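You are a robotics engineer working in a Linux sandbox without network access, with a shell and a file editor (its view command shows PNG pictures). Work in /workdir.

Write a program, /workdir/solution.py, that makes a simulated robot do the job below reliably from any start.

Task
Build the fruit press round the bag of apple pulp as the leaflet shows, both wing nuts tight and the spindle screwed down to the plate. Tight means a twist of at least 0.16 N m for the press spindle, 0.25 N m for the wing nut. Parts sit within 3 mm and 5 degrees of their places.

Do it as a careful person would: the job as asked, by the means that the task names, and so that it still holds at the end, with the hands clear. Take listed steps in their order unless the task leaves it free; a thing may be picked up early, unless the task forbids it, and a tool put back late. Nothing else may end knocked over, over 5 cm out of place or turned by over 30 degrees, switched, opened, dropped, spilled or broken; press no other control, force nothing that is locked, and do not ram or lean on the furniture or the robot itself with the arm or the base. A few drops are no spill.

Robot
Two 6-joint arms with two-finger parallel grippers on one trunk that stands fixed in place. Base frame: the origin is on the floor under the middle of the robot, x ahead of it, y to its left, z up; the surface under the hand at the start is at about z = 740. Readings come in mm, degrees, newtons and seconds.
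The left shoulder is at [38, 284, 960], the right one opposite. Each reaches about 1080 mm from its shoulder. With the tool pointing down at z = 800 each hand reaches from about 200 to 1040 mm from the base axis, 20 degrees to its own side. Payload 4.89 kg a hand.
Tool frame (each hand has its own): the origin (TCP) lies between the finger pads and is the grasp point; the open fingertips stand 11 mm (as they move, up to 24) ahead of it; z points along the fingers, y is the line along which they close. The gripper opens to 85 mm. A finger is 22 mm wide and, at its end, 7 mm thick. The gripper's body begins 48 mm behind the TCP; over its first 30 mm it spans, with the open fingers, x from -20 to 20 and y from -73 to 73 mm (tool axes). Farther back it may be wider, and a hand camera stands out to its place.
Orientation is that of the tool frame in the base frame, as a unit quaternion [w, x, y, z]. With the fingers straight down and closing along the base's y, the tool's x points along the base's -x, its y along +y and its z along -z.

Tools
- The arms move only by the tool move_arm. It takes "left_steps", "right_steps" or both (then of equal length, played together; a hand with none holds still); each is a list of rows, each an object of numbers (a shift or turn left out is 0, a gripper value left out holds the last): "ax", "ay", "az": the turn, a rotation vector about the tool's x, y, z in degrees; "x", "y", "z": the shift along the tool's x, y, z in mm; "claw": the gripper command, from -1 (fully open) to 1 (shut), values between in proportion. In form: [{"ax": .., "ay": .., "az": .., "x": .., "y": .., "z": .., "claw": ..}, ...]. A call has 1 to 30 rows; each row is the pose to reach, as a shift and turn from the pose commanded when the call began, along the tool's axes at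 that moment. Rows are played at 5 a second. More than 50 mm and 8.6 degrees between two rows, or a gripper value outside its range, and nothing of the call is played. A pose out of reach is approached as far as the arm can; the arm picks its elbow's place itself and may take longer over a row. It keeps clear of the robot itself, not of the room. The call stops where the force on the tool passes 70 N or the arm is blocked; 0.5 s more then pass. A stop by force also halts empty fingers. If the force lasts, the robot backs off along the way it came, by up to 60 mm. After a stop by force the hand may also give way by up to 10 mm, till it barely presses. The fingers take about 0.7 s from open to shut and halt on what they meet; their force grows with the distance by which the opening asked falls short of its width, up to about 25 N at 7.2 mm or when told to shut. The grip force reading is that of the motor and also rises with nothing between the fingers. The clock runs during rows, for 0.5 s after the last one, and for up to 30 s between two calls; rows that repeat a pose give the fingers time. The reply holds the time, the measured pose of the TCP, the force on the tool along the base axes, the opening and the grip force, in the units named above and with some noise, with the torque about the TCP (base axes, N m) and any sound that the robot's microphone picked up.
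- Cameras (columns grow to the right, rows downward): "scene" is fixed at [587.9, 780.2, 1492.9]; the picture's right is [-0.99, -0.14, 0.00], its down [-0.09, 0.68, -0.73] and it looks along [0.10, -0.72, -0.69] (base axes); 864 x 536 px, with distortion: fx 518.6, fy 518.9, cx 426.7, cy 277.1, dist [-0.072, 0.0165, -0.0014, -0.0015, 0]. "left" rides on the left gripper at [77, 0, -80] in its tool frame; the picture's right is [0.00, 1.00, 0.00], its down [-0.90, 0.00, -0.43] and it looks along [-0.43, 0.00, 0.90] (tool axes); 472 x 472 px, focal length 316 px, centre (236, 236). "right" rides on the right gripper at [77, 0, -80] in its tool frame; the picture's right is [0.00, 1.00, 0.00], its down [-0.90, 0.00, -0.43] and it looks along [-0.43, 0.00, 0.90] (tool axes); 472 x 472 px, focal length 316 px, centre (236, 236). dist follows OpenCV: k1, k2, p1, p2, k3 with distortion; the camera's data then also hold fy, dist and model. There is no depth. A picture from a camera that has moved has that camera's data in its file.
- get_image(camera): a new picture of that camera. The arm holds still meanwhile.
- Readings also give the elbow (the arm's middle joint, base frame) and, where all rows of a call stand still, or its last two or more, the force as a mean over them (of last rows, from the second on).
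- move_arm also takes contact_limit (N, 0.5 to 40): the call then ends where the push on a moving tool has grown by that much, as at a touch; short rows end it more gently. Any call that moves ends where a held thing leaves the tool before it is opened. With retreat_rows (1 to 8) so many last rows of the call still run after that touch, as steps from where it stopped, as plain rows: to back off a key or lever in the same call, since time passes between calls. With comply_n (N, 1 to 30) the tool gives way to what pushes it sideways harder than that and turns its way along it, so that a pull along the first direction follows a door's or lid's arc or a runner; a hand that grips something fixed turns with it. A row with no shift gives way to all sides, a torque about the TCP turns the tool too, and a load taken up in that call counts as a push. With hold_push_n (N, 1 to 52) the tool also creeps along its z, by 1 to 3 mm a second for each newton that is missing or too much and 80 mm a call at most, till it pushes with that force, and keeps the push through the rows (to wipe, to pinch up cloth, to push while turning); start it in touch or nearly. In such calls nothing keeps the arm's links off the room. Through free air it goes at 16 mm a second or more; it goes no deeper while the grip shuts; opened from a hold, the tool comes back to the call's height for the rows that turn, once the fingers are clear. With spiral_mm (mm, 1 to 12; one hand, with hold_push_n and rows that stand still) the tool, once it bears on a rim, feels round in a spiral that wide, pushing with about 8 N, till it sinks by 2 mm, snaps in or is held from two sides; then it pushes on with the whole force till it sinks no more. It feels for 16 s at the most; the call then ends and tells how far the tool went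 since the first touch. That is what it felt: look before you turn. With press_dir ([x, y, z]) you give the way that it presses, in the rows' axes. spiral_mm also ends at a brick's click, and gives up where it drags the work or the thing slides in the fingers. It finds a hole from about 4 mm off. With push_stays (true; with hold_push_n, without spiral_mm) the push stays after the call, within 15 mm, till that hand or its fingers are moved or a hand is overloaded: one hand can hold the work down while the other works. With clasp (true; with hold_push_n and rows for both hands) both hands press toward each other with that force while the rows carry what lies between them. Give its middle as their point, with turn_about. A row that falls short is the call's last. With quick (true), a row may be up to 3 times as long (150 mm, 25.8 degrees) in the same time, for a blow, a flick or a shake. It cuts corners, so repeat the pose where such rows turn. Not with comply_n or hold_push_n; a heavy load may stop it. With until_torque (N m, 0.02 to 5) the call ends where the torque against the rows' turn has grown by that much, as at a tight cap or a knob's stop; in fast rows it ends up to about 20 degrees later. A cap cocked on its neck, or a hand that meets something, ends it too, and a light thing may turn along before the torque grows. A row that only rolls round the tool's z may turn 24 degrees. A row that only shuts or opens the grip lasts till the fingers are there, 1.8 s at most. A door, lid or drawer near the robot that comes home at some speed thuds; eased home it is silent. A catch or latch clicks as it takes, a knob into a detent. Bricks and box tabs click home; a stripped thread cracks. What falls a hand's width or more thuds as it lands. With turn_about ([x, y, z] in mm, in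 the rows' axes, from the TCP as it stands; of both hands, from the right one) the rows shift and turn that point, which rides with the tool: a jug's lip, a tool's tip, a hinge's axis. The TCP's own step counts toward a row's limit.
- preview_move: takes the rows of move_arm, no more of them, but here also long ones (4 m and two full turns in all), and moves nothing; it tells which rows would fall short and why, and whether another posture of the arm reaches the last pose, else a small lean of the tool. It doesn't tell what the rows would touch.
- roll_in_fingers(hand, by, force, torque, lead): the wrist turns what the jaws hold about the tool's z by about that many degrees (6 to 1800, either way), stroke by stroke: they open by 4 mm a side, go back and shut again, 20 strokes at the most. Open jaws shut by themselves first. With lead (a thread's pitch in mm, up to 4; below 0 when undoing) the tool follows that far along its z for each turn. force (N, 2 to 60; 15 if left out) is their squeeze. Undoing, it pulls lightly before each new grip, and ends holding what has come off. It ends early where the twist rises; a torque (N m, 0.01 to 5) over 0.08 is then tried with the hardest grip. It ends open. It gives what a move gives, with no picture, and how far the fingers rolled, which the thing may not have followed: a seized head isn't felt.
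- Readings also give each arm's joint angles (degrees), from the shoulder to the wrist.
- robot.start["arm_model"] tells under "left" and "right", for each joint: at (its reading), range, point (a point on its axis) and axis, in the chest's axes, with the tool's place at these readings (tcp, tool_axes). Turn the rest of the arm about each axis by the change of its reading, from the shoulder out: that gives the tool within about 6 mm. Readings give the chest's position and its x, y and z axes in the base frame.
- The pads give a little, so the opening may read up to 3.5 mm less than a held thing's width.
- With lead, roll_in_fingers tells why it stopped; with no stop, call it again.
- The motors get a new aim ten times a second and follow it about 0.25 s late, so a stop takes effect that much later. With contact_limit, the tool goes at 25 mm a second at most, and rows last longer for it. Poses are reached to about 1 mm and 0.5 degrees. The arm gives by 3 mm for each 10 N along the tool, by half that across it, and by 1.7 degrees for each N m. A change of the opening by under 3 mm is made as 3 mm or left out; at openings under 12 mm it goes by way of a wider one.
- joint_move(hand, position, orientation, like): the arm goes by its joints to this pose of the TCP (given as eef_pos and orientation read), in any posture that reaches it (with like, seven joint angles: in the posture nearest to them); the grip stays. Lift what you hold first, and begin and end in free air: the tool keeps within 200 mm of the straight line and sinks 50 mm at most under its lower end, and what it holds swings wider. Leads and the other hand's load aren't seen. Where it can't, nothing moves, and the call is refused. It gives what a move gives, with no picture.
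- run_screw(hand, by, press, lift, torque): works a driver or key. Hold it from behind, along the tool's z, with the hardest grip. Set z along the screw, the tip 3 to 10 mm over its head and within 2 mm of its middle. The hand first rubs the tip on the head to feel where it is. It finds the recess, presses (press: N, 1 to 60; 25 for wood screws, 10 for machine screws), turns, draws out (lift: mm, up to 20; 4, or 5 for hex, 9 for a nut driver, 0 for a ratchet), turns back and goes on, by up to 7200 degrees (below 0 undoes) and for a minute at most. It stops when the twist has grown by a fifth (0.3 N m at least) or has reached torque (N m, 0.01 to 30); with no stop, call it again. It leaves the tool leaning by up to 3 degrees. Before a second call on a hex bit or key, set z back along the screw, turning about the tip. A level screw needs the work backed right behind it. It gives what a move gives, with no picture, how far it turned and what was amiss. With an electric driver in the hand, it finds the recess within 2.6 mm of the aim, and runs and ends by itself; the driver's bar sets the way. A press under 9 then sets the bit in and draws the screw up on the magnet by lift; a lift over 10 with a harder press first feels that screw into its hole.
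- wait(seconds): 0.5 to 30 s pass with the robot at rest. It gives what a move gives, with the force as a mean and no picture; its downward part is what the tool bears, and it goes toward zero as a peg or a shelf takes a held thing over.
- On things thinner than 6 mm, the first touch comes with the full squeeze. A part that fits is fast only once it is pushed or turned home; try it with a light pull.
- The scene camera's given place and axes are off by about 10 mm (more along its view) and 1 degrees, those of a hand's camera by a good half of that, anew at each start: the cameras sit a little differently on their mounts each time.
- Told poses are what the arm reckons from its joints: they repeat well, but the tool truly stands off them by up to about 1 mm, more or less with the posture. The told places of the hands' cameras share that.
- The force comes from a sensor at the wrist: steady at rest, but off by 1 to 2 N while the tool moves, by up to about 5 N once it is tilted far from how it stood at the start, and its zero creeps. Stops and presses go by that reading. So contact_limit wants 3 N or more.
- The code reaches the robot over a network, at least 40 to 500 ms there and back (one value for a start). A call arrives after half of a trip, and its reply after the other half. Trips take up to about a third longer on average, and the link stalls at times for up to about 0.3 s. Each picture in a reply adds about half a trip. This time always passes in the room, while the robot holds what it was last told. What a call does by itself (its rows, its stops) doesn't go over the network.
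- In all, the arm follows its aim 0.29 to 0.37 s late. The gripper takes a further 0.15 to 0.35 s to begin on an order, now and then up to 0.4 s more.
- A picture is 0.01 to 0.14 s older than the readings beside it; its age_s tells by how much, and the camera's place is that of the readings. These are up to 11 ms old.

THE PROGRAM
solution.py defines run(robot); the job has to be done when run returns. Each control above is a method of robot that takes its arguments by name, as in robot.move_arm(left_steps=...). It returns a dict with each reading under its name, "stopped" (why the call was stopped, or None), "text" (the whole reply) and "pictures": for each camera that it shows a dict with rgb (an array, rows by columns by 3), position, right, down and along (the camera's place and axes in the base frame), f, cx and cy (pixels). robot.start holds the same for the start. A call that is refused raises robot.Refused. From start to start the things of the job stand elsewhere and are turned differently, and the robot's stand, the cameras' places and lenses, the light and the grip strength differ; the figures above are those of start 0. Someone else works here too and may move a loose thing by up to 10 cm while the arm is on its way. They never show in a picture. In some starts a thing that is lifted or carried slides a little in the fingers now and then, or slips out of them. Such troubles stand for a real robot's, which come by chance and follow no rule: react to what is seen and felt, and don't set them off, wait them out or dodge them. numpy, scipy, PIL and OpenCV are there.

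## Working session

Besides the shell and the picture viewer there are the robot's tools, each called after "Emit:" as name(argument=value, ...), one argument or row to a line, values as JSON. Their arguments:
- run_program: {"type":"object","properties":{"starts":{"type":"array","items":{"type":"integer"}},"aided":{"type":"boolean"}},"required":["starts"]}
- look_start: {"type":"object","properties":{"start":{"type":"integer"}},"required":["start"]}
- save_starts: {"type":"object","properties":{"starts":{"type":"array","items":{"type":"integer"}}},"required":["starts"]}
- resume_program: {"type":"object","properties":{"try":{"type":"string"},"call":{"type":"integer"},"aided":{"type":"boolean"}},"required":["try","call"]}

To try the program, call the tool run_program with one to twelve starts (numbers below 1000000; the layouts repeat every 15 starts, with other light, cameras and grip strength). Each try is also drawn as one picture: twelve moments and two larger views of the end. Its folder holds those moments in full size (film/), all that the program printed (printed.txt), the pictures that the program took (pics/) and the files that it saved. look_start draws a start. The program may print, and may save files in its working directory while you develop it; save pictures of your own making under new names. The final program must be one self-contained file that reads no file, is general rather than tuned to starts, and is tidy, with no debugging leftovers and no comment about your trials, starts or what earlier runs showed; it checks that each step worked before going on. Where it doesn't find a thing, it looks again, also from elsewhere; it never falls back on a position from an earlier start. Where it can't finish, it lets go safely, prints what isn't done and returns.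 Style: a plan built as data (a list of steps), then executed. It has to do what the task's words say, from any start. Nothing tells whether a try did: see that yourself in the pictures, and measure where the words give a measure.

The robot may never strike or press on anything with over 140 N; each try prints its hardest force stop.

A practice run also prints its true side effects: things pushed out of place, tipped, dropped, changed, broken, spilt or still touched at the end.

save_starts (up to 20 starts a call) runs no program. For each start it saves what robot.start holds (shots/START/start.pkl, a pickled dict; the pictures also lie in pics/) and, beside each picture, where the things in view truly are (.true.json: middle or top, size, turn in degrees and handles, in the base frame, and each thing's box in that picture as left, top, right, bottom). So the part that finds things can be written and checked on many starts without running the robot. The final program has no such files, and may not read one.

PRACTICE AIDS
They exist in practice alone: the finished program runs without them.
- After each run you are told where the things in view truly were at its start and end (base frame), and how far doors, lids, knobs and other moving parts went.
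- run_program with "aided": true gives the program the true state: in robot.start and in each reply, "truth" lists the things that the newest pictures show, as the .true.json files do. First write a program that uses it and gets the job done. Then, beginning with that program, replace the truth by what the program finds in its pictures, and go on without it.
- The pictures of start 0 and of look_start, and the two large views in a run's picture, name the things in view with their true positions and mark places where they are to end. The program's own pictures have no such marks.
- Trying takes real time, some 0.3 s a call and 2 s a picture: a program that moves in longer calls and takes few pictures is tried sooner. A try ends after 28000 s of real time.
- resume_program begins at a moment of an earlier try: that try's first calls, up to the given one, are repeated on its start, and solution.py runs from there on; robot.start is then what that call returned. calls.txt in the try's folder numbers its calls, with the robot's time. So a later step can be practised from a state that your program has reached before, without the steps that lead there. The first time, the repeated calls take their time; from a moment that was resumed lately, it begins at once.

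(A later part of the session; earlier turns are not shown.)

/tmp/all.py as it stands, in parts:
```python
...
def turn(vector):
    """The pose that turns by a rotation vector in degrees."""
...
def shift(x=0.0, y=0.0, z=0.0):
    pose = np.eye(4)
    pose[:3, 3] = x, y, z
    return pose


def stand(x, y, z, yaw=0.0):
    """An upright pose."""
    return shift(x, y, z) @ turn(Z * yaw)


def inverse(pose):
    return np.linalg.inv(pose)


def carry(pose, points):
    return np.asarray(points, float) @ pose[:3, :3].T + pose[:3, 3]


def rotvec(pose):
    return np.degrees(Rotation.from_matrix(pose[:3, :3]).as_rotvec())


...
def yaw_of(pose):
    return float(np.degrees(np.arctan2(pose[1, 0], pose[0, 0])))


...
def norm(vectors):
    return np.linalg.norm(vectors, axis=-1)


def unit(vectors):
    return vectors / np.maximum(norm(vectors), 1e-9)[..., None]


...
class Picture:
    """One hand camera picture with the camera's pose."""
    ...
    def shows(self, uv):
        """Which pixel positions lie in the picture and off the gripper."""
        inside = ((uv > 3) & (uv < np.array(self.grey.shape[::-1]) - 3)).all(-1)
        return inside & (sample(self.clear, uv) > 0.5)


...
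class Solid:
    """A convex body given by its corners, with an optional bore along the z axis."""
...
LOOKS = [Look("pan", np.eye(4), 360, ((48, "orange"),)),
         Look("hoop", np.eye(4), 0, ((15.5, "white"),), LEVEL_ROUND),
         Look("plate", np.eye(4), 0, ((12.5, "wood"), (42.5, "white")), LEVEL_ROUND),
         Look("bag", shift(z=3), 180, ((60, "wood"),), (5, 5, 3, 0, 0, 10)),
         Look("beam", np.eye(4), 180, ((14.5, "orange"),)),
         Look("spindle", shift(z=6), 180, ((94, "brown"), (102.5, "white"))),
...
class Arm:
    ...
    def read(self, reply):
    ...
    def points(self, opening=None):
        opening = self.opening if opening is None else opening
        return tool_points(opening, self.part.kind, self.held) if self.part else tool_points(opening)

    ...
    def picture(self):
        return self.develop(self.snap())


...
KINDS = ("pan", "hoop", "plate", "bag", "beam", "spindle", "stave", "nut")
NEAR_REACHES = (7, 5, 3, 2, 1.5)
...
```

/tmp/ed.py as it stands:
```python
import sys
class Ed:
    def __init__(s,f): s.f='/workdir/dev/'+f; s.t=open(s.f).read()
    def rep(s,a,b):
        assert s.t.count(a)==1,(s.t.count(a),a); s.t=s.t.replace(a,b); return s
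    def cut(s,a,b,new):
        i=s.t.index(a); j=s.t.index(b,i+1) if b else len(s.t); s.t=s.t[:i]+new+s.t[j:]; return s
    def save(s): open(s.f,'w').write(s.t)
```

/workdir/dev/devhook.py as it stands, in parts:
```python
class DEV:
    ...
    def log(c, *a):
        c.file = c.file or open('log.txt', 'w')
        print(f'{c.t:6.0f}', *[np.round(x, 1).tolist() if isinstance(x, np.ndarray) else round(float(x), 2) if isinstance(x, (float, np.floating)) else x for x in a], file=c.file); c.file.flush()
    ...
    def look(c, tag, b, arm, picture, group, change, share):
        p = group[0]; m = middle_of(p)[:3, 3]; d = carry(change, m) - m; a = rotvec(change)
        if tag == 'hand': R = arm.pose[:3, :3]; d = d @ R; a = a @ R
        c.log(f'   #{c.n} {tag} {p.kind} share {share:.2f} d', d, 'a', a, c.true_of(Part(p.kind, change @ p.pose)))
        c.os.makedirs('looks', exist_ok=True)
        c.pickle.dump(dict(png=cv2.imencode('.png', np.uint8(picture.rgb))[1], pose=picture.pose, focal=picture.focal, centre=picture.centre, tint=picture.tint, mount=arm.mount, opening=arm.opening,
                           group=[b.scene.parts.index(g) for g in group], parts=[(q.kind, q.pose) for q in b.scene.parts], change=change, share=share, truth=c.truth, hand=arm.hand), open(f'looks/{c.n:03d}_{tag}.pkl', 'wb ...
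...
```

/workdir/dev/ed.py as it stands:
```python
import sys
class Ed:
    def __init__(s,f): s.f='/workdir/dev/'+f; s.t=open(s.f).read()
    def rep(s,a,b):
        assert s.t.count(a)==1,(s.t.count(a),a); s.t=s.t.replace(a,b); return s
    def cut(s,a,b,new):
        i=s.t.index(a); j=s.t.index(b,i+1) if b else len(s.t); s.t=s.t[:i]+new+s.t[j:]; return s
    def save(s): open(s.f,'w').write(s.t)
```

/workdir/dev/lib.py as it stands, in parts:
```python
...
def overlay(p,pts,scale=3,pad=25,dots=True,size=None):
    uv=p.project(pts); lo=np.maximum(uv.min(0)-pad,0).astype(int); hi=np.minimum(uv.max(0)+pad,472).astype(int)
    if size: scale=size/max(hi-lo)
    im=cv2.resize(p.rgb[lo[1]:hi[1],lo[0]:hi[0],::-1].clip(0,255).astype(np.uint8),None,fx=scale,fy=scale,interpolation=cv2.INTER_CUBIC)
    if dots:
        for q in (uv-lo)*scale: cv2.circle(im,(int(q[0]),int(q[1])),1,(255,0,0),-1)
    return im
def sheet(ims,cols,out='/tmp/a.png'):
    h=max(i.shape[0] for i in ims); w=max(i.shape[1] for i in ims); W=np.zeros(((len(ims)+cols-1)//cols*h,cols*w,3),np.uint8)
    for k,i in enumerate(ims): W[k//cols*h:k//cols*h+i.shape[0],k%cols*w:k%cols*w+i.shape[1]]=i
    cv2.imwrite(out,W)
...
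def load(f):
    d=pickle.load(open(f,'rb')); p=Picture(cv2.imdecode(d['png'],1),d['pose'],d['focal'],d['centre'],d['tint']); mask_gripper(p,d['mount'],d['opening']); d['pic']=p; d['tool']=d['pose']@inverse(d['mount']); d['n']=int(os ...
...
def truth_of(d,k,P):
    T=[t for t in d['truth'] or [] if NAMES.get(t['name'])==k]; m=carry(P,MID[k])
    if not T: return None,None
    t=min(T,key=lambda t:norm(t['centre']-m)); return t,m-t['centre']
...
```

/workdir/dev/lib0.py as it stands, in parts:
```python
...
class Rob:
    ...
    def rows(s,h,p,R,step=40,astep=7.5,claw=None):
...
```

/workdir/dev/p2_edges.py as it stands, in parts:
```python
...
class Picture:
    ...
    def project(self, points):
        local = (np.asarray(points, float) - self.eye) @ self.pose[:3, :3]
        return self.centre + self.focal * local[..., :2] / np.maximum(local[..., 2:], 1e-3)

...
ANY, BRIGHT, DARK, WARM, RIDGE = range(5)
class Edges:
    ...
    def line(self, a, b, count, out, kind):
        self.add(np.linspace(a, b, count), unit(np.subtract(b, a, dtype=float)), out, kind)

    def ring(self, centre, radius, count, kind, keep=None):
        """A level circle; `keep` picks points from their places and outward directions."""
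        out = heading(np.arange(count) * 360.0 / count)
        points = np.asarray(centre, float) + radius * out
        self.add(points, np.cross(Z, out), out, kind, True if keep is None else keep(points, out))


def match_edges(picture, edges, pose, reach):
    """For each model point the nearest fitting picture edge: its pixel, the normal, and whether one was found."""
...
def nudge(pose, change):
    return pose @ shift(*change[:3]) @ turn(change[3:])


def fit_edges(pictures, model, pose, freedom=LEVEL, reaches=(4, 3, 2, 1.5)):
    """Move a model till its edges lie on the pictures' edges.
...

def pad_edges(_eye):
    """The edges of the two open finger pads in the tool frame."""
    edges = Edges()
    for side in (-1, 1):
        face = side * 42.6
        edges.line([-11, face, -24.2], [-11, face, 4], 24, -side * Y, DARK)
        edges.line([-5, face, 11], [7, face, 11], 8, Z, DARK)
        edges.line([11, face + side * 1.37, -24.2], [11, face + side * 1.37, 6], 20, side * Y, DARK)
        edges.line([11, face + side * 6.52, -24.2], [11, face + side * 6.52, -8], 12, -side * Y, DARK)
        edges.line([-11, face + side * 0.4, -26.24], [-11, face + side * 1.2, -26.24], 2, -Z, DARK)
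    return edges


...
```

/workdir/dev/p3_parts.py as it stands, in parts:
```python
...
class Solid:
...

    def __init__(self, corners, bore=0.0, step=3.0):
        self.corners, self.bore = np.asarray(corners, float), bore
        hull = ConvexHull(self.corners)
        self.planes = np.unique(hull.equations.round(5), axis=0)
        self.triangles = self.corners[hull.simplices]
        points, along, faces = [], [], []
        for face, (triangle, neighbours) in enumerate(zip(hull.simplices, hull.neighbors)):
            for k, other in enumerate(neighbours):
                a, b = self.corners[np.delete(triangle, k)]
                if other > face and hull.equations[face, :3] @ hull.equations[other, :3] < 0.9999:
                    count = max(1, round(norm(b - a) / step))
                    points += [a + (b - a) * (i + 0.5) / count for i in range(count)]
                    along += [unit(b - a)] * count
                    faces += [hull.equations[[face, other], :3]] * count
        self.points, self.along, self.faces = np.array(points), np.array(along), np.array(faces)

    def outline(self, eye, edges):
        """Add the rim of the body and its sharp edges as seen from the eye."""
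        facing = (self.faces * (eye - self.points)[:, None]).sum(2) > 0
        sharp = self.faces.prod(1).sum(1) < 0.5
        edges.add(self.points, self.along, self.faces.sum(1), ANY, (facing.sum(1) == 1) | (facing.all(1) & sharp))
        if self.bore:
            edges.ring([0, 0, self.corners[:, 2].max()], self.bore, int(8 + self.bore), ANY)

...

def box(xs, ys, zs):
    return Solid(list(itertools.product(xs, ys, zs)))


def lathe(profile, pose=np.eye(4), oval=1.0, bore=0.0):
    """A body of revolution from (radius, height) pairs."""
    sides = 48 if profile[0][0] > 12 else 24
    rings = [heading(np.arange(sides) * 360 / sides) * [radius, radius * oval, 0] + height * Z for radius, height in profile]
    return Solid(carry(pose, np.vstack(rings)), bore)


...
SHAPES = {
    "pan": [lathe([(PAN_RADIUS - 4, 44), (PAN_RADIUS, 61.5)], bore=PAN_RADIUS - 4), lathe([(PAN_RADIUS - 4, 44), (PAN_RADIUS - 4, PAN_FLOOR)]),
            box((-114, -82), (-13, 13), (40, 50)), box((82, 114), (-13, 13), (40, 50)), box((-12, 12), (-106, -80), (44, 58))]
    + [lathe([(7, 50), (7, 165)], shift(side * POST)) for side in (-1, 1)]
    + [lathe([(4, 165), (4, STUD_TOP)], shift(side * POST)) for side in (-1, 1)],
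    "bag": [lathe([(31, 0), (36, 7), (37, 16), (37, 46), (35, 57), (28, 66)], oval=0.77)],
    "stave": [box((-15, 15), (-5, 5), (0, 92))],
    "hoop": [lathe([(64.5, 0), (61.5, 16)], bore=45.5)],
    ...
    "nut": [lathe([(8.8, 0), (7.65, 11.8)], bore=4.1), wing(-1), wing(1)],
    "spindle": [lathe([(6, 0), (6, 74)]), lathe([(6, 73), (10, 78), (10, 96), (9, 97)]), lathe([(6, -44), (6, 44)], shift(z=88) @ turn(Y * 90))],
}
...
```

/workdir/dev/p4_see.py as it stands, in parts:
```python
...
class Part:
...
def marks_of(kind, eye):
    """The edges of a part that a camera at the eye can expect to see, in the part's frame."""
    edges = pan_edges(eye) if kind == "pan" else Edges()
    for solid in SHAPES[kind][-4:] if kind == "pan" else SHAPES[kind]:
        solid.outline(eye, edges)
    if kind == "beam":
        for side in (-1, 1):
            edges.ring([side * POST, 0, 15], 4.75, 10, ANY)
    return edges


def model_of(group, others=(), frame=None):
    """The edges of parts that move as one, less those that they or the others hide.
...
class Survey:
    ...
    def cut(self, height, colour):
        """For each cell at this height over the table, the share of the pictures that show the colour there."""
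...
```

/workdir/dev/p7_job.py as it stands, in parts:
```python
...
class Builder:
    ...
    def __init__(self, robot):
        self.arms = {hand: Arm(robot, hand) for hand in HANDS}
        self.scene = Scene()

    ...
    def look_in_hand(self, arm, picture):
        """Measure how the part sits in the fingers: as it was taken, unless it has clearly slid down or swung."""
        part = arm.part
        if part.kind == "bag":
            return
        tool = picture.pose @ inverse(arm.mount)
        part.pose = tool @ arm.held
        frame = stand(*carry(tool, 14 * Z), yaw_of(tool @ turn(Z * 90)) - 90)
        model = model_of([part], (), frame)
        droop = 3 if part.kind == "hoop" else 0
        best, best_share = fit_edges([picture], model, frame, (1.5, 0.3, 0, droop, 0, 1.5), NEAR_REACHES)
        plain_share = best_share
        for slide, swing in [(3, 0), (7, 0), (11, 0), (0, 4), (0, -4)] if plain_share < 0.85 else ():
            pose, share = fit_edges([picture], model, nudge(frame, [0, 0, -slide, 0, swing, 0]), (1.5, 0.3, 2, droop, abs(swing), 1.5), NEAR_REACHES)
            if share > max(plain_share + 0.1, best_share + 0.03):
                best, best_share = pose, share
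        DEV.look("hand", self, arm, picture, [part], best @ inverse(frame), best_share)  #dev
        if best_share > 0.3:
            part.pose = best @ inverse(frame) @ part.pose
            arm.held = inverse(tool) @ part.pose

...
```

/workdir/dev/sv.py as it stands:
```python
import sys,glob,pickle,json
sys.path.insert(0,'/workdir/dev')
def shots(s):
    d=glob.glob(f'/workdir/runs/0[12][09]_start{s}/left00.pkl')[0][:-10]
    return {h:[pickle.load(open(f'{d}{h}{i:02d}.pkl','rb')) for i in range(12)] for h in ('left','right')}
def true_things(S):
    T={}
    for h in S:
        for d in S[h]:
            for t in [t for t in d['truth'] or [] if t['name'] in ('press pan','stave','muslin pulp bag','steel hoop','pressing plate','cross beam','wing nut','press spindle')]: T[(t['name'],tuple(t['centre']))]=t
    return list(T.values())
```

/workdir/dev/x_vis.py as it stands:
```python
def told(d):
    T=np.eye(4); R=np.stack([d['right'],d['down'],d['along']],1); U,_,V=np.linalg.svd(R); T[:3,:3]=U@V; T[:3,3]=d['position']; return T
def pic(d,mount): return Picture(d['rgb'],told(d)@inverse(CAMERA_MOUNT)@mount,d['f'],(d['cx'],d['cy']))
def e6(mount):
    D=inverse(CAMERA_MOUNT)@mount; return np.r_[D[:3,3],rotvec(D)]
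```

```bash
cd /workdir/dev; python - <<'E'
from ed import Ed
Ed('p3_parts.py').cut('    "spindle": [lathe','}\n','''    "spindle": [lathe([(5.7, 0), (5.7, 36)]), lathe([(5.7, 36), (5.7, 78.5)]), lathe([(9.9, 78.5), (9.9, 95.3), (8, 97.5)]),
                lathe([(3.9, -43.7), (5.6, -43), (6.3, -41.3), (6.3, 41.3), (5.6, 43), (3.9, 43.7)], shift(z=88) @ turn(Y * 90))],
''').save()
Ed('p4_see.py').rep('''    for solid in SHAPES[kind][-4:] if kind == "pan" else SHAPES[kind]:
        solid.outline(eye, edges)
''','''    for solid in SHAPES[kind][{"pan": 5, "spindle": 2}.get(kind, 0):]:
        solid.outline(eye, edges)
    if kind == "spindle":
        edges.ring([0, 0, 97.5], 8, 24, ANY)
        edges.ring([0, 0, 95.3], 9.9, 24, ANY)
        for side in unit(np.cross(Z, eye)) * [[-1], [1]]:
            edges.line(5.7 * side + 40 * Z, 5.7 * side + 76 * Z, 6, side, ANY)
''').save()
Ed('p2_edges.py').rep('''def pad_edges(_eye):''','''def fits_better(picture, edges, pose, rival):
    """By how much a pose fits a picture better than its rival, judged by those edges alone that tell the two apart."""
    shares = []
    for one, other in ((pose, rival), (rival, pose)):
        uv, normal, hit, shown = match_edges(picture, edges, one, 1.5)
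        here, there = picture.project(carry(one, edges.points)), picture.project(carry(other, edges.points))
        telling = shown & (abs(((there - here) * normal).sum(1)) > 2.5)
        shares.append((telling & hit & (abs(((uv - here) * normal).sum(1)) < 1)).sum() / (telling.sum() + 4))
    return shares[0] - shares[1]


def pad_edges(_eye):''').save()
E
cat > t_hand.py <<'E'
exec(open('/workdir/dev/lib.py').read())
def sit(picture,part,tool,side):
    frame = stand(*carry(tool, 14 * Z), yaw_of(tool @ turn(Z * 90)) - 90)
    model = model_of([part], (), frame); edges=model(carry(inverse(frame),picture.eye))
    droop = 3 if part.kind == "hoop" else 0
    plain, share = fit_edges([picture], model, frame, (0.7, 0.3, 0, droop, 0, 1.5), (4,3,2,1.5) if not droop else NEAR_REACHES)
    best,lead,bs=plain,0,share; out=[]
    for slide,swing in [(4,0),(7,0),(10,0),(14,0)]+[(s,w) for s in (0,6) for w in (-5,-2.5,2.5,5) if side]:
        pose,s=fit_edges([picture],model,nudge(frame,[0,0,-slide,0,swing,0]),(0.3*(swing!=0),0.3,2*(slide>0),droop,abs(swing),1.5),(4,3,2,1.5) if not droop and not side else NEAR_REACHES)
        l=fits_better(picture,edges,pose,plain)
        if l>lead: best,lead,bs=pose,l,s
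    return frame,plain,share,best,lead,bs
prev=None; rows=[]
for run in sys.argv[1].split(','):
  for f in sorted(glob.glob(f'/workdir/runs/{run}_start*/looks/*_hand.pkl')):
    n=int(os.path.basename(f)[:3])
    if os.path.exists(f.replace(f'{n:03d}_hand',f'{n-1:03d}_hand')): continue
    d=load(f); part=Part(*d['parts'][d['group'][0]])
    if abs(np.linalg.det(part.pose[:3,:3])-1)>1e-3 or len(sys.argv)>2 and part.kind not in sys.argv[2]: continue
    t,e=truth_of(d,part.kind,part.pose)
    if t is None: continue
    side=part.kind=='spindle' and d['tool'][2,2]>-0.7
    frame,plain,share,best,lead,bs=sit(d['pic'],part,d['tool'],side)
    ep=truth_of(d,part.kind,plain@inverse(frame)@part.pose)[1]; eb=truth_of(d,part.kind,best@inverse(frame)@part.pose)[1]
    rows.append((part.kind,norm(e[:2]),norm(ep[:2]),share))
    if lead>0.12 or abs(ep[2])>2.5 or part.kind=='spindle': print(part.kind,f.split('/')[-3],n,'E0',e.round(1),f'plain {share:.2f}',ep.round(1),f'lead {lead:.2f} {bs:.2f}',eb.round(1),'sw',rotvec(inverse(frame)@best).round(1)[1],t['tilt'])
for k in KINDS:
    r=np.array([x[1:] for x in rows if x[0]==k])
    if len(r): print(k,len(r),r.mean(0),r.max(0),r[:,2].min())
E
time OMP_NUM_THREADS=1 python t_hand.py 023,024 | sed 's/  */ /g; s/_start/./'
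```

```text
stave 023.16 52 E0 [ 0.9 -1.3 -0.7] plain 0.67 [ 1. -1.1 -0.7] lead 0.29 0.74 [ 1.1 -1.3 -2.4] sw 0.0 0
stave 023.16 60 E0 [ 1.2 -1.2 -3.9] plain 0.77 [ 1.2 -1.6 -3.9] lead 0.00 0.77 [ 1.2 -1.6 -3.9] sw 0.0 180
stave 023.17 66 E0 [ 1.4 -0.1 1.8] plain 0.75 [ 0.7 -0.2 1.8] lead 0.28 0.84 [ 1.4 -0. -2.2] sw 0.0 0
stave 023.17 74 E0 [ 1. -1. 4.7] plain 0.86 [ 1. -1.1 4.7] lead 0.38 0.94 [ 1. -1. -5.8] sw 0.0 1
stave 023.17 78 E0 [ 1.1 -0.6 -0.1] plain 0.80 [ 0.7 -0.3 -0.1] lead 0.29 0.78 [ 1.1 -0.6 -4.7] sw 0.0 0
stave 023.18 60 E0 [-0.9 0.4 -1.1] plain 0.64 [-1.3 0.5 -1.1] lead 0.28 0.70 [-0.9 0.6 -3.7] sw 0.0 0
hoop 023.18 64 E0 [0.6 1.1 5. ] plain 0.62 [0.5 0.9 2.4] lead 0.36 0.80 [ 0.6 1.7 -0.5] sw 0.0 5
stave 023.19 34 E0 [ 0.3 1.1 -0.4] plain 0.87 [ 0.2 1. -0.4] lead 0.17 0.88 [ 0.3 1. -5.1] sw 0.0 0
stave 023.19 42 E0 [ 0.3 0.4 -1.7] plain 0.76 [ 0.3 0.4 -1.7] lead 0.19 0.72 [ 0.3 0.4 -6.1] sw 0.0 0
stave 023.19 46 E0 [ 0.7 0.9 -1.7] plain 0.77 [ 0.3 1. -1.7] lead 0.20 0.78 [ 0.7 0.9 -5.1] sw 0.0 0
stave 023.20 26 E0 [ 1. -2. 1.4] plain 0.67 [ 0.9 -2.6 1.4] lead 0.38 0.76 [ 0.9 -2. -1.4] sw 0.0 1
stave 023.20 38 E0 [ 0.7 1.7 -1.3] plain 0.84 [ 0.6 1.1 -1.3] lead 0.20 0.80 [ 0.8 1.7 -4.9] sw 0.0 1
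stave 023.20 87 E0 [ 1.6 -0.7 -1. ] plain 0.84 [ 1.6 -0.7 -1. ] lead 0.30 0.80 [ 1.6 -0.7 -4.3] sw 0.0 0
stave 023.22 50 E0 [-1.3 -0.3 -0.3] plain 0.60 [-1.1 -0.4 -0.3] lead 0.15 0.67 [-1.3 -0.3 -7.4] sw 0.0 0
stave 023.23 26 E0 [ 0.3 -0.4 -0.6] plain 0.89 [ 0.3 -0.4 -0.6] lead 0.20 0.85 [ 0.3 -0.4 -3.5] sw 0.0 0
stave 023.23 70 E0 [ 1.6 0.1 -1. ] plain 0.81 [ 1.5 0.1 -1. ] lead 0.22 0.74 [ 1.6 0.1 -5. ] sw 0.0 0
stave 023.23 74 E0 [ 1.2 1.5 -1.3] plain 0.87 [ 1. 1.4 -1.3] lead 0.33 0.84 [ 1.2 1.5 -5.4] sw 0.0 0
stave 023.24 51 E0 [-0.9 -0.1 -0.1] plain 0.52 [-1.3 -0.4 -0.1] lead 0.33 0.72 [-0.9 -0.1 -2.3] sw 0.0 180
stave 023.24 71 E0 [-1.1 0.5 -0.3] plain 0.84 [-1. 0.6 -0.3] lead 0.20 0.85 [-1.1 0.5 -4.1] sw 0.0 0
stave 023.24 100 E0 [-0.5 -0.1 -0.5] plain 0.87 [-0.4 -0.3 -0.5] lead 0.13 0.88 [-0.6 -0.1 -7.5] sw 0.0 0
stave 023.25 51 E0 [0.3 0.3 0.4] plain 0.89 [-0.1 0.3 0.4] lead 0.30 0.97 [ 0.3 0.3 -2.4] sw 0.0 0
stave 023.25 70 E0 [-1.3 0.1 1. ] plain 0.90 [-1.4 0.3 1. ] lead 0.20 0.88 [-1.2 0.1 -1.6] sw 0.0 0
stave 023.26 59 E0 [-0.3 0.3 4.9] plain 0.73 [-0.3 0.5 4.9] lead 0.23 0.76 [-0.4 0.3 -2.7] sw 0.0 0
stave 023.27 44 E0 [-0.6 0.5 4.4] plain 0.81 [-0.4 -0.1 4.4] lead 0.23 0.85 [-0.6 0.5 0. ] sw 0.0 0
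hoop 023.27 66 E0 [-0.6 -0.8 3.2] plain 0.71 [-0.7 -0.2 -0.2] lead 0.14 0.56 [-0.8 -0.7 -1.9] sw 0.0 3
stave 024.0 32 E0 [ 1. -1.3 -1.3] plain 0.84 [ 0.9 -1.1 -1.3] lead 0.30 0.84 [ 1. -1.3 -5.6] sw 0.0 0
stave 024.0 44 E0 [ 0.4 -0.7 -0.8] plain 0.51 [ 0.5 -0.8 -0.8] lead 0.20 0.48 [ 0.5 -0.7 -5.1] sw 0.0 0
stave 024.0 48 E0 [ 0.7 -1. -0.2] plain 0.59 [ 0.7 -0.8 -0.2] lead 0.43 0.68 [ 0.8 -1. -2. ] sw 0.0 0
stave 024.0 52 E0 [ 1.4 0.1 -0.2] plain 0.81 [ 1.4 0.2 -0.2] lead 0.29 0.85 [ 1.5 0.2 -1.8] sw 0.0 0
stave 024.0 56 E0 [ 0.8 0.7 -0.1] plain 0.72 [ 0.8 0.7 -0.1] lead 0.50 0.76 [ 0.8 0.7 -2.1] sw 0.0 0
spindle 024.0 93 E0 [ 0.6 -1. 0. ] plain 0.92 [ 0.4 -0.5 0. ] lead 0.00 0.92 [ 0.4 -0.5 0. ] sw 0.0 0
stave 024.13 56 E0 [ 0.3 0.9 -0. ] plain 0.78 [ 0.2 0.9 -0. ] lead 0.22 0.73 [ 0.2 1. -3. ] sw 0.0 0
stave 024.13 62 E0 [0.1 0.1 7.7] plain 0.65 [-0.3 0.6 7.7] lead 0.60 0.79 [ 0.1 0.1 -1.4] sw 0.0 0
plate 024.13 76 E0 [0.4 0.1 5.9] plain 0.43 [-0.6 -0.1 5.9] lead 0.62 0.83 [0.4 0.2 0.2] sw 0.0 1
stave 024.16 61 E0 [ 0.6 -0.7 -3.3] plain 0.78 [ 0.6 -1.1 -3.3] lead 0.00 0.78 [ 0.6 -1.1 -3.3] sw 0.0 180
spindle 024.16 148 E0 [-2.5 -1. -1.6] plain 0.16 [-1.3 -0.6 -1.6] lead 0.52 0.68 [-2.5 -1. -3.8] sw 0.0 1
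spindle 024.16 178 E0 [-3.1 -0.6 -1.2] plain 0.16 [-3.4 -0.6 -1.2] lead 0.63 0.60 [-3.1 -0.6 -4.1] sw 0.0 1
spindle 024.16 182 E0 [ 0.7 -1.1 -1. ] plain 0.73 [ 1. 0.1 -1. ] lead 0.00 0.73 [ 1. 0.1 -1. ] sw 0.0 0
stave 024.18 60 E0 [-1.7 1.1 -0.7] plain 0.68 [-1.7 1.3 -0.7] lead 0.30 0.71 [-1.7 1.3 -4.4] sw 0.0 1
hoop 024.18 64 E0 [-0.4 0.5 6. ] plain 0.56 [0.1 0.6 1. ] lead 0.14 0.66 [ 0. 0. -0.3] sw 0.0 5
spindle 024.18 93 E0 [ 0.2 -0.7 0. ] plain 0.25 [ 0.3 -0.6 0. ] lead 0.70 0.88 [ 0.2 -0.7 0.3] sw -2.8 2
spindle 024.18 123 E0 [1.1 2. 0.2] plain 0.57 [0.7 2. 0.2] lead 0.00 0.57 [0.7 2. 0.2] sw 0.0 1
stave 024.19 105 E0 [ 0.3 1.1 -0.3] plain 0.85 [ 0.8 1.3 -0.3] lead 0.27 0.88 [ 0.3 1. -2.1] sw 0.0 1
stave 024.19 129 E0 [ 0.6 -0.3 -0.8] plain 0.75 [ 0.4 0.1 -0.8] lead 0.29 0.86 [ 0.6 -0.3 -3.6] sw 0.0 0
stave 024.19 133 E0 [-0.7 1.7 -3. ] plain 0.83 [-0.5 0.9 -3. ] lead 0.00 0.83 [-0.5 0.9 -3. ] sw 0.0 0
hoop 024.19 139 E0 [0.3 0. 2.7] plain 0.63 [0.2 0.4 1. ] lead 0.47 0.82 [ 0.6 0.8 -1. ] sw 0.0 3
stave 024.2 41 E0 [-1. -1.1 -0.6] plain 0.63 [-0.9 -1. -0.6] lead 0.15 0.64 [-1. -1. -7.8] sw 0.0 0
stave 024.2 53 E0 [ 0.5 -2.4 -0.4] plain 0.82 [ 0. -1.9 -0.4] lead 0.43 0.89 [ 0.5 -2.5 -4.8] sw 0.0 0
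stave 024.2 66 E0 [-0.3 -0.4 -1. ] plain 0.89 [-0.4 -0.5 -1. ] lead 0.30 0.89 [-0.3 -0.4 -3.6] sw 0.0 180
spindle 024.2 97 E0 [-0.4 1.2 -0.9] plain 0.79 [-0.4 1.3 -0.9] lead 0.00 0.79 [-0.4 1.3 -0.9] sw 0.0 0
spindle 024.21 93 E0 [ 1.3 -0.6 -0.2] plain 0.84 [ 1.1 -0. -0.2] lead 0.00 0.84 [ 1.1 -0. -0.2] sw 0.0 1
stave 024.22 60 E0 [-1.1 0.4 -2.7] plain 0.83 [-1.1 0.2 -2.7] lead 0.00 0.83 [-1.1 0.2 -2.7] sw 0.0 0
spindle 024.22 124 E0 [ 0.3 -0.7 -0. ] plain 0.75 [ 0.2 -0.8 -0. ] lead 0.00 0.75 [ 0.2 -0.8 -0. ] sw 0.0 1
stave 024.23 62 E0 [0.5 0.6 0.2] plain 0.71 [0.4 0.8 0.2] lead 0.30 0.72 [ 0.4 0.7 -3.8] sw 0.0 1
stave 024.23 88 E0 [ 0.3 1.2 -0.9] plain 0.84 [ 0.5 1. -0.9] lead 0.33 0.85 [ 0.3 1.1 -4.6] sw 0.0 1
spindle 024.23 121 E0 [-0.1 0. 0.3] plain 0.82 [-0.2 0.1 0.3] lead 0.00 0.82 [-0.2 0.1 0.3] sw 0.0 1
spindle 024.23 151 E0 [ 0.2 -0.6 -0.3] plain 0.75 [-0. -0.2 -0.3] lead 0.00 0.75 [-0. -0.2 -0.3] sw 0.0 0
spindle 024.27 147 E0 [ 0.2 0.5 -0. ] plain 0.85 [ 0.2 0.5 -0. ] lead 0.00 0.85 [ 0.2 0.5 -0. ] sw 0.0 0
stave 024.5 55 E0 [ 1.4 2. -2. ] plain 0.67 [ 1.3 1.9 -2. ] lead 0.20 0.63 [ 1.3 2. -5.2] sw 0.0 0
stave 024.5 84 E0 [ 0.8 -0. -1.6] plain 0.86 [ 0.8 0.2 -1.6] lead 0.30 0.85 [ 0.9 -0. -5.3] sw 0.0 0
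plate 024.5 96 E0 [0.2 1.4 4.5] plain 0.35 [-0.9 1.2 4.5] lead 0.77 0.69 [0.2 1.5 1.3] sw 0.0 0
spindle 024.5 121 E0 [ 0.4 -0.1 -0.2] plain 0.12 [ 0.2 0.1 -0.2] lead 0.57 0.58 [ 0.4 -0.5 0.3] sw -4.6 4
spindle 024.9 122 E0 [-0.1 -0.9 -0.6] plain 0.33 [ 0.1 -0. -0.6] lead 0.50 0.80 [-0.1 -0.5 -0.3] sw -1.8 1
hoop 21 [1.16 1.09 0.75] [3.79 4.59 0.91] 0.1360544217687075
plate 12 [0.87 0.85 0.61] [1.95 1.91 0.82] 0.35135135135135137
beam 12 [0.77 1. 0.73] [1.56 2.1 0.8 ] 0.6172839506172839
spindle 14 [1.24 1. 0.57] [3.18 3.49 0.92] 0.125
stave 213 [1.17 1.13 0.8 ] [5.79 5.63 0.98] 0.5079365079365079
nut 34 [0.92 0.9 0.73] [2.44 2.18 0.93] 0.4939759036144578
real	0m34.478s
user	0m32.933s
sys	0m0.249s
```

```bash
cd /workdir; cat > /tmp/v.py <<'E'
exec(open('/workdir/dev/lib.py').read())
ims=[]
for f in ['024_start0/looks/032_hand','024_start0/looks/056_hand','024_start2/looks/053_hand','024_start23/looks/088_hand','024_start13/looks/062_hand','023_start17/looks/074_hand']:
    d=load('/workdir/runs/'+f+'.pkl'); p=d['pic']; g=Part(*d['parts'][d['group'][0]]); P=g.pose
    e=model_of([g])(carry(inverse(P),p.eye)); pts=carry(P,e.points); pts=pts[p.shows(p.project(pts))]
    ims.append(overlay(p,pts,size=640,pad=22))
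sheet(ims,6)
E
python /tmp/v.py
```

```text
(no output)
```

View /tmp/a.png

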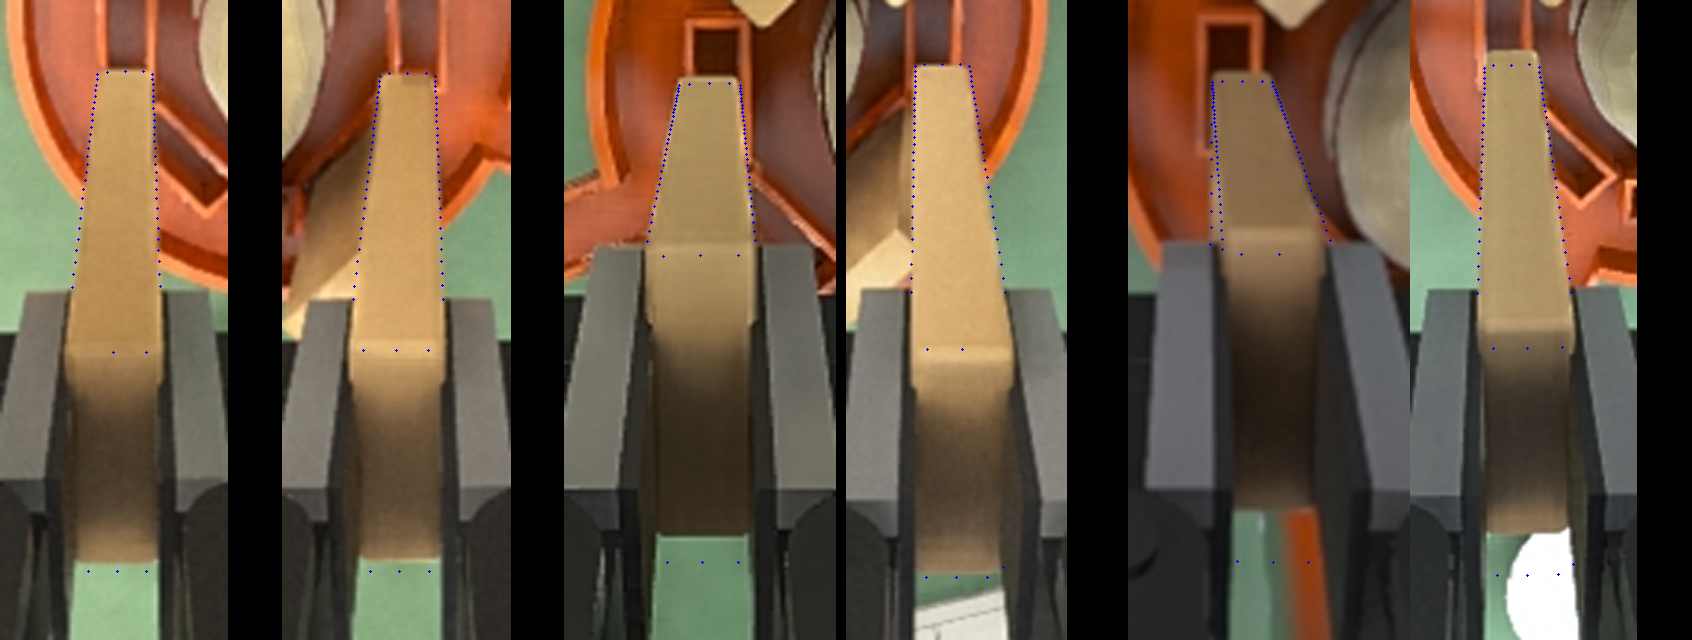

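```bash
cd /workdir/dev; cat > /tmp/st.py <<'E'
exec(open('/workdir/dev/lib.py').read())
D=[]
for f in sorted(glob.glob(f'/workdir/runs/02[34]_start*/looks/*_hand.pkl')):
    n=int(os.path.basename(f)[:3])
    if os.path.exists(f.replace(f'{n:03d}_hand',f'{n-1:03d}_hand')): continue
    d=pickle.load(open(f,'rb')); part=Part(*d['parts'][d['group'][0]])
    if abs(np.linalg.det(part.pose[:3,:3])-1)>1e-3 or part.kind!='stave': continue
    d=load(f); t,e=truth_of(d,part.kind,part.pose)
    if t is None or d['opening']>15: continue
    D.append((d,part,e,f))
print(len(D))
for hx,z0,hy in [(15,0,5),(14.6,0.4,4.8),(14.3,0.7,4.8),(14.3,0.7,4.6),(14,1,4.8)]:
    S=Solid(list(itertools.product((-hx,hx),(-hy,hy),(z0,92-z0))),step=1.2); keep=(abs(S.along[:,2])<0.5)|(np.arange(len(S.points))%3==0)
    S.points,S.along,S.faces=S.points[keep],S.along[keep],S.faces[keep]; SHAPES['stave']=[S]; o=[]
    for d,part,e,f in D:
        tool=d['tool']; frame = stand(*carry(tool, 14 * Z), yaw_of(tool @ turn(Z * 90)) - 90); model=model_of([part],(),frame)
        p,s=fit_edges([d['pic']],model,frame,(1.5,.3,2,0,0,1.5),(6,4,3,2,1.5)); c=(inverse(frame)@p)[:3,3]
        E=truth_of(d,'stave',p@inverse(frame)@part.pose)[1]; o.append((c[0],c[2],s,e[2],E[2],norm(e[:2]),norm(E[:2]),E[:2]@frame[:2,0],e[:2]@frame[:2,0]))
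    o=np.array(o); ok=o[:,3]<2.5; print(hx,z0,hy,'median',np.median(o[ok],0),'sd',o[ok].std(0),'n(z<-3)',(o[ok,1]<-3).sum())
E
OMP_NUM_THREADS=1 python /tmp/st.py
```

```text
198
15 0 5 median [ 0.4  -0.87  0.84 -0.72 -1.59  1.12  1.06  0.73  0.41] sd [0.75 1.06 0.08 0.72 1.11 0.52 0.61 0.84 0.97] n(z<-3) 2
14.6 0.4 4.8 median [-0.65  0.71  0.82 -0.72 -0.07  1.12  0.99 -0.25  0.41] sd [0.79 0.91 0.07 0.72 0.89 0.52 0.48 0.85 0.97] n(z<-3) 0
14.3 0.7 4.8 median [-1.23  1.68  0.82 -0.72  0.94  1.12  1.07 -0.74  0.41] sd [0.74 0.81 0.07 0.72 0.71 0.52 0.61 0.81 0.97] n(z<-3) 0
14.3 0.7 4.6 median [-1.42  1.87  0.71 -0.72  1.11  1.12  1.25 -0.91  0.41] sd [0.78 0.89 0.08 0.72 0.79 0.52 0.68 0.84 0.97] n(z<-3) 0
14 1 4.8 median [-1.57  2.49  0.82 -0.72  1.84  1.12  1.39 -1.1   0.41] sd [0.82 0.96 0.07 0.72 0.98 0.52 0.7  0.98 0.97] n(z<-3) 0
```

```bash
cd /workdir
cat > dev/drops.py <<'E'
import sys,re,glob
for run in sys.argv[1].split(','):
  for f in sorted(glob.glob(f'/workdir/runs/{run}_start*/log.txt')):
    L=open(f).read().split('\n')
    for i,l in enumerate(L):
        if 'TROUBLE' in l and 'left the fingers' in l:
            leg=[x for x in L[:i] if ' LEG ' in x][-1]; g=[x for x in L[:i] if 'gripped' in x][-1].split()[0]
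            row=[re.search(r'row (\d+)',x).group(1) for x in L[i-3:i] if 'stopped in row' in x]
            print(f.split('/')[-2],re.sub(r'\s+',' ',leg)[:95],'| dt',int(l.split()[0])-int(g),'row',row,'thud' if any('thud' in x for x in L[i-3:i+2]) else '', l.split('|')[1][:45] if 'travel' not in l else '')
E
python dev/drops.py 023,024; grep -A1 "nut has left" runs/024_start13/log.txt | cut -c1-150; ls runs/024_start13/looks | grep survey;  ls runs/024_start21/looks | grep survey
```

```text
023_start17  547 LEG stave left tilt 0 w 10 [855.2, 325.1, 832.0] -> stave 7 in its socket | dt 4 row ['9'] thud 
023_start17  835 LEG stave left tilt 45 w 30 [843.6, 478.0, 744.5] -> [915.0, 280.0, 832.0] | dt 8 row ['28']  
023_start20  269 LEG stave left tilt 0 w 10 [850.1, 303.0, 739.5] -> stave 3 in its socket | dt 6 row ['20'] thud 
023_start20  710 LEG stave left tilt 0 w 10 [647.4, 483.8, 740.0] -> stave 8 in its socket | dt 6 row ['20'] thud 
023_start24  429 LEG stave left tilt 0 w 10 [750.6, 713.4, 739.9] -> stave 5 in its socket | dt 5 row ['14'] thud 
023_start25  79 LEG stave left tilt 0 w 10 [734.8, 214.9, 739.1] -> [825.0, 25.0, 740.0] | dt 3 row ['6']  
023_start26  89 LEG bag right tilt 12 w 57 [796.2, -119.5, 745.6] -> the bag in the pan | dt 4 row ['6']  
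023_start26  463 LEG stave left tilt 0 w 10 [642.9, 397.1, 739.8] -> stave 5 in its socket | dt 3 row ['6'] thud 
024_start13  806 LEG beam right tilt 0 w 36 [666.2, -378.7, 740.0] -> the beam on the posts | dt 4 row ['9'] thud 
024_start13  1274 LEG nut right tilt 0 w 16.5 [759.2, -434.7, 740.0] -> wing nut 2 on its post | dt 3 row ['5']  
024_start27  557 LEG hoop left tilt 0 w 20 [972.0, 533.6, 740.0] -> the hoop on the staves | dt 5 row ['17'] thud 
024_start5  412 LEG stave left tilt 0 w 10 [905.9, 353.5, 738.9] -> stave 7 in its socket | dt 3 row ['6']  
  1292 TROUBLE the nut has left the fingers | send < play < move < travel < insert < carry_out < fit
  1373 SURVEY missing ['nut'] cpu 113.48 pan(767,46,801) spi(892,-386,813)
104_survey.pkl
143_survey.pkl
167_survey.pkl
191_survey.pkl
215_survey.pkl
239_survey.pkl
263_survey.pkl
287_survey.pkl
311_survey.pkl
335_survey.pkl
121_survey.pkl
145_survey.pkl
169_survey.pkl
193_survey.pkl
217_survey.pkl
241_survey.pkl
265_survey.pkl
289_survey.pkl
313_survey.pkl
```

```bash
cd /workdir; cat >> dev/lib.py <<'E'
def load_survey(f):
    d=pickle.load(open(f,'rb')); P=[]
    for q in d['pics']:
        p=Picture(cv2.imdecode(q['png'],1),q['pose'],q['focal'],q['centre'],q['tint']); p.clear=np.unpackbits(q['clear'])[:472*472].reshape(472,472).astype(np.float32); P.append(p)
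    T={}
    for L in d['truth']:
        for t in L or []: T[t['name'],tuple(np.round(np.array(t['centre'])/4))]=t
    return P,[Part(*q) for q in d['parts']],list(T.values()),d['seated']
def crops(P,c,half,n=3,size=300):
    V=sorted([p for p in P if p.shows(p.project(np.array(c,float)))],key=lambda p:norm(p.eye-c))[:n]
    return [overlay(p,np.array(c)+half*np.array([[1,1,0],[-1,-1,0],[1,-1,0],[-1,1,0]]),pad=0,dots=False,size=size) for p in V]
E
cat > /tmp/v.py <<'E'
exec(open('/workdir/dev/lib.py').read())
ims=[]
for f,name,h in [('024_start13/looks/143_survey','wing nut',22),('024_start21/looks/121_survey','press spindle',60)]:
    P,parts,T,n=load_survey('/workdir/runs/'+f+'.pkl'); t=[t for t in T if t['name']==name and t['centre'][2]<800][0]; print(t)
    ims+=crops(P,t['centre'],h,4)
sheet(ims,4)
E
python /tmp/v.py
```

```text
{'name': 'wing nut', 'centre': [751.0, -457.0, 748.0], 'size': [39.0, 18.0, 20.0], 'yaw': 161.0, 'tilt': 98, 'foot_top_z': [737.0, 758.0]}
{'name': 'press spindle', 'centre': [858.0, -465.0, 748.0], 'size': [88.0, 20.0, 97.0], 'yaw': -11.0, 'tilt': 87, 'foot_top_z': [732.0, 765.0]}
```

View /tmp/a.png

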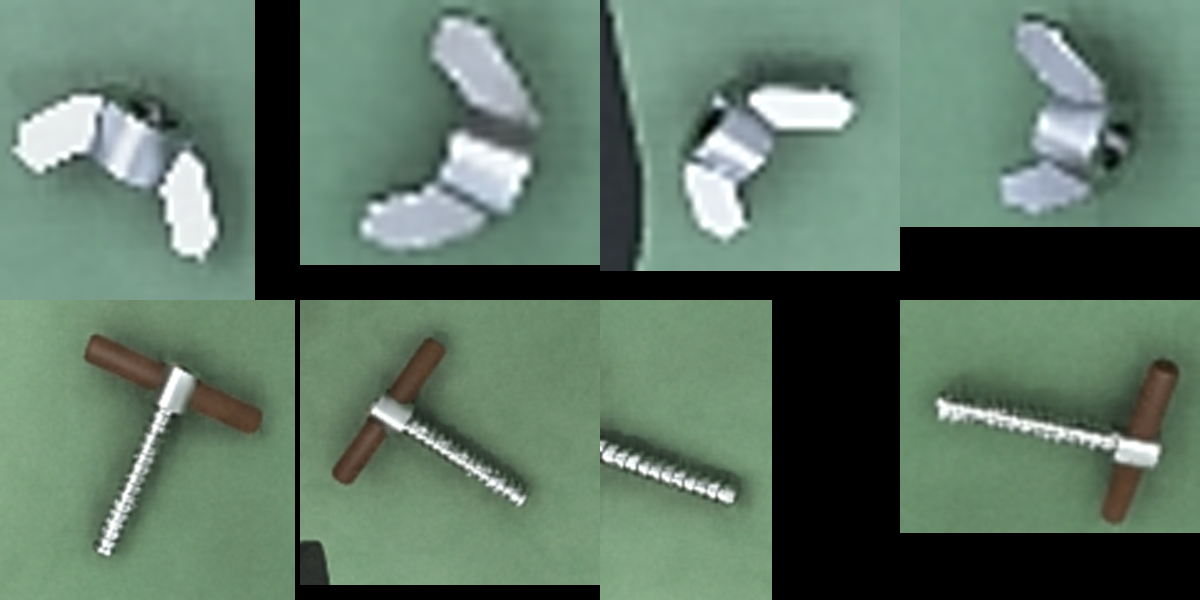

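```bash
cd /workdir/dev; python - <<'E'
from ed import Ed
Ed('p3_parts.py').rep('def __init__(self, corners, bore=0.0, step=3.0):','def __init__(self, corners, bore=0.0, step=3.0, least=1):').rep('count = max(1, round(norm(b - a) / step))','count = max(least, round(norm(b - a) / step))').rep('''def box(xs, ys, zs):
    return Solid(list(itertools.product(xs, ys, zs)))''','''def box(xs, ys, zs):
    return Solid(list(itertools.product(xs, ys, zs)), least=7)''').rep('box((-15, 15), (-5, 5), (0, 92))','box((-14.7, 14.7), (-4.85, 4.85), (0.3, 91.7))').save()
Ed('p7_job.py').cut('''        droop = 3 if part.kind == "hoop" else 0''','''        DEV.look("hand"''','''        edges = model(carry(inverse(frame), picture.eye))
        droop = 3 if part.kind == "hoop" else 0
        reaches = NEAR_REACHES if part.kind in ("hoop", "spindle") else NEAR_REACHES[2:]
        plain, best_share = best = fit_edges([picture], model, frame, (0.7, 0.3, 0, droop, 0, 1.5), reaches)
        best, lead = plain, 0.3
        swings = (0, -2.5, 2.5, -5, 5) if part.kind == "spindle" and tool[2, 2] > -0.7 else (0,)
        for slide, swing in itertools.product((0, 4, 7, 10, 14), swings):
            freedom = (0.3 * (swing != 0), 0.3, 2 * (slide > 0), droop, abs(swing), 1.5)
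            pose, share = fit_edges([picture], model, nudge(frame, [0, 0, -slide, 0, swing, 0]), freedom, reaches)
            if (slide == 0 or frame[2, 3] - pose[2, 3] > 2.5) and (margin := fits_better(picture, edges, pose, plain)) > lead:
                best, best_share, lead = pose, share, margin
''').rep('plain, best_share = best = fit','plain, best_share = fit').save()
E
sed -i 's/(4,3,2,1.5) if not droop else NEAR_REACHES/RE/; s/(4,3,2,1.5) if not droop and not side else NEAR_REACHES/RE/; s/^    droop = 3/    RE=NEAR_REACHES if part.kind in ("hoop","spindle") else NEAR_REACHES[2:]\n    droop = 3/; s/if l>lead:/if l>lead and (slide==0 or frame[2,3]-pose[2,3]>2.5):/; s/lead>0.12 or abs(ep\[2\])>2.5 or part.kind==.spindle./lead>0.2 or ep[2]>2.5/' t_hand.py; OMP_NUM_THREADS=1 python t_hand.py 023,024 | sed 's/  */ /g; s/_start/./'; cd ..; grep "STEP put the spindle" runs/024_start{23,18}/log.txt; sed -n '633p' runs/024_start0/calls.txt; grep "STEP tighten the spindle" runs/024_start0/log.txt
```

```text
stave 023.17 66 E0 [ 1.4 -0.1 1.8] plain 0.78 [ 0.5 -0.1 1.8] lead 0.24 0.78 [ 1.4 -0. -2. ] sw 0.0 0
stave 023.17 74 E0 [ 1. -1. 4.7] plain 0.74 [ 1. -0.8 4.7] lead 0.33 0.81 [ 1. -1. -0.9] sw 0.0 1
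stave 023.26 59 E0 [-0.3 0.3 4.9] plain 0.75 [-0.5 0.3 4.9] lead 0.39 0.87 [-0.4 0.3 -2.2] sw 0.0 0
stave 023.27 44 E0 [-0.6 0.5 4.4] plain 0.78 [-0.7 0.7 4.4] lead 0.58 0.76 [-0.6 0.5 0.5] sw 0.0 0
stave 024.13 62 E0 [0.1 0.1 7.7] plain 0.66 [-0.1 0.3 7.7] lead 0.35 0.78 [ 0.1 0.1 -0.8] sw 0.0 0
plate 024.13 76 E0 [0.4 0.1 5.9] plain 0.38 [-0.2 -0.1 5.9] lead 0.65 0.83 [0.4 0.2 0.3] sw 0.0 1
spindle 024.16 148 E0 [-2.5 -1. -1.6] plain 0.16 [-1.1 -0.5 -1.6] lead 0.23 0.34 [-2.7 -1. -7.6] sw 2.5 1
spindle 024.16 178 E0 [-3.1 -0.6 -1.2] plain 0.02 [-2.7 -0.3 -1.2] lead 0.63 0.60 [-3.1 -0.6 -4.1] sw 0.0 1
stave 024.18 60 E0 [-1.7 1.1 -0.7] plain 0.62 [-2. 1.2 -0.7] lead 0.25 0.70 [-1.7 1.3 -3.6] sw 0.0 1
spindle 024.18 93 E0 [ 0.2 -0.7 0. ] plain 0.22 [ 0. -0.4 0. ] lead 0.71 0.88 [ 0.2 -0.7 0.3] sw -2.8 2
stave 024.19 129 E0 [ 0.6 -0.3 -0.8] plain 0.82 [ 0.1 0.8 -0.8] lead 0.35 0.84 [ 0.6 -0.3 -4.9] sw 0.0 0
stave 024.2 53 E0 [ 0.5 -2.4 -0.4] plain 0.90 [-0.4 -1.4 -0.4] lead 0.45 0.76 [ 0.4 -2.5 -4.4] sw 0.0 0
stave 024.21 38 E0 [-0.2 -0.7 0.7] plain 0.61 [-0.2 -0.6 0.7] lead 0.25 0.58 [-0.2 -0.7 -2.9] sw 0.0 0
stave 024.5 43 E0 [1.1 0.9 1.2] plain 0.62 [0.9 1.4 1.2] lead 0.25 0.59 [ 1.2 1. -3.1] sw 0.0 0
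plate 024.5 96 E0 [0.2 1.4 4.5] plain 0.32 [-0.7 1.2 4.5] lead 0.71 0.69 [0.2 1.5 1.3] sw 0.0 0
spindle 024.5 121 E0 [ 0.4 -0.1 -0.2] plain 0.22 [-0.1 1.2 -0.2] lead 0.53 0.58 [ 0.4 -0.5 0.3] sw -4.6 4
hoop 21 [1.16 1.09 0.75] [3.79 4.59 0.91] 0.1360544217687075
plate 12 [0.87 0.83 0.6 ] [1.95 1.92 0.8 ] 0.32432432432432434
beam 12 [0.77 1. 0.73] [1.56 2.1 0.8 ] 0.5973154362416108
spindle 14 [1.24 1.03 0.59] [3.18 2.69 0.93] 0.021739130434782608
stave 213 [1.17 1.02 0.79] [5.79 5.22 0.97] 0.3508771929824561
nut 34 [0.92 0.9 0.73] [2.44 2.18 0.93] 0.5
runs/024_start23/log.txt:  1490 STEP put the spindle in the beam call 686 cpu 93
runs/024_start23/log.txt:  1838 STEP put the spindle in the beam call 883 cpu 108
runs/024_start23/log.txt:  2442 STEP put the spindle in the beam call 1190 cpu 157
runs/024_start23/log.txt:  2762 STEP put the spindle in the beam call 1339 cpu 198
runs/024_start18/log.txt:  1214 STEP put the spindle in the beam call 620 cpu 63
runs/024_start18/log.txt:  1528 STEP put the spindle in the beam call 815 cpu 75
633 1260.7 s get_image
  1260 STEP tighten the spindle in the beam call 633 cpu 66
```

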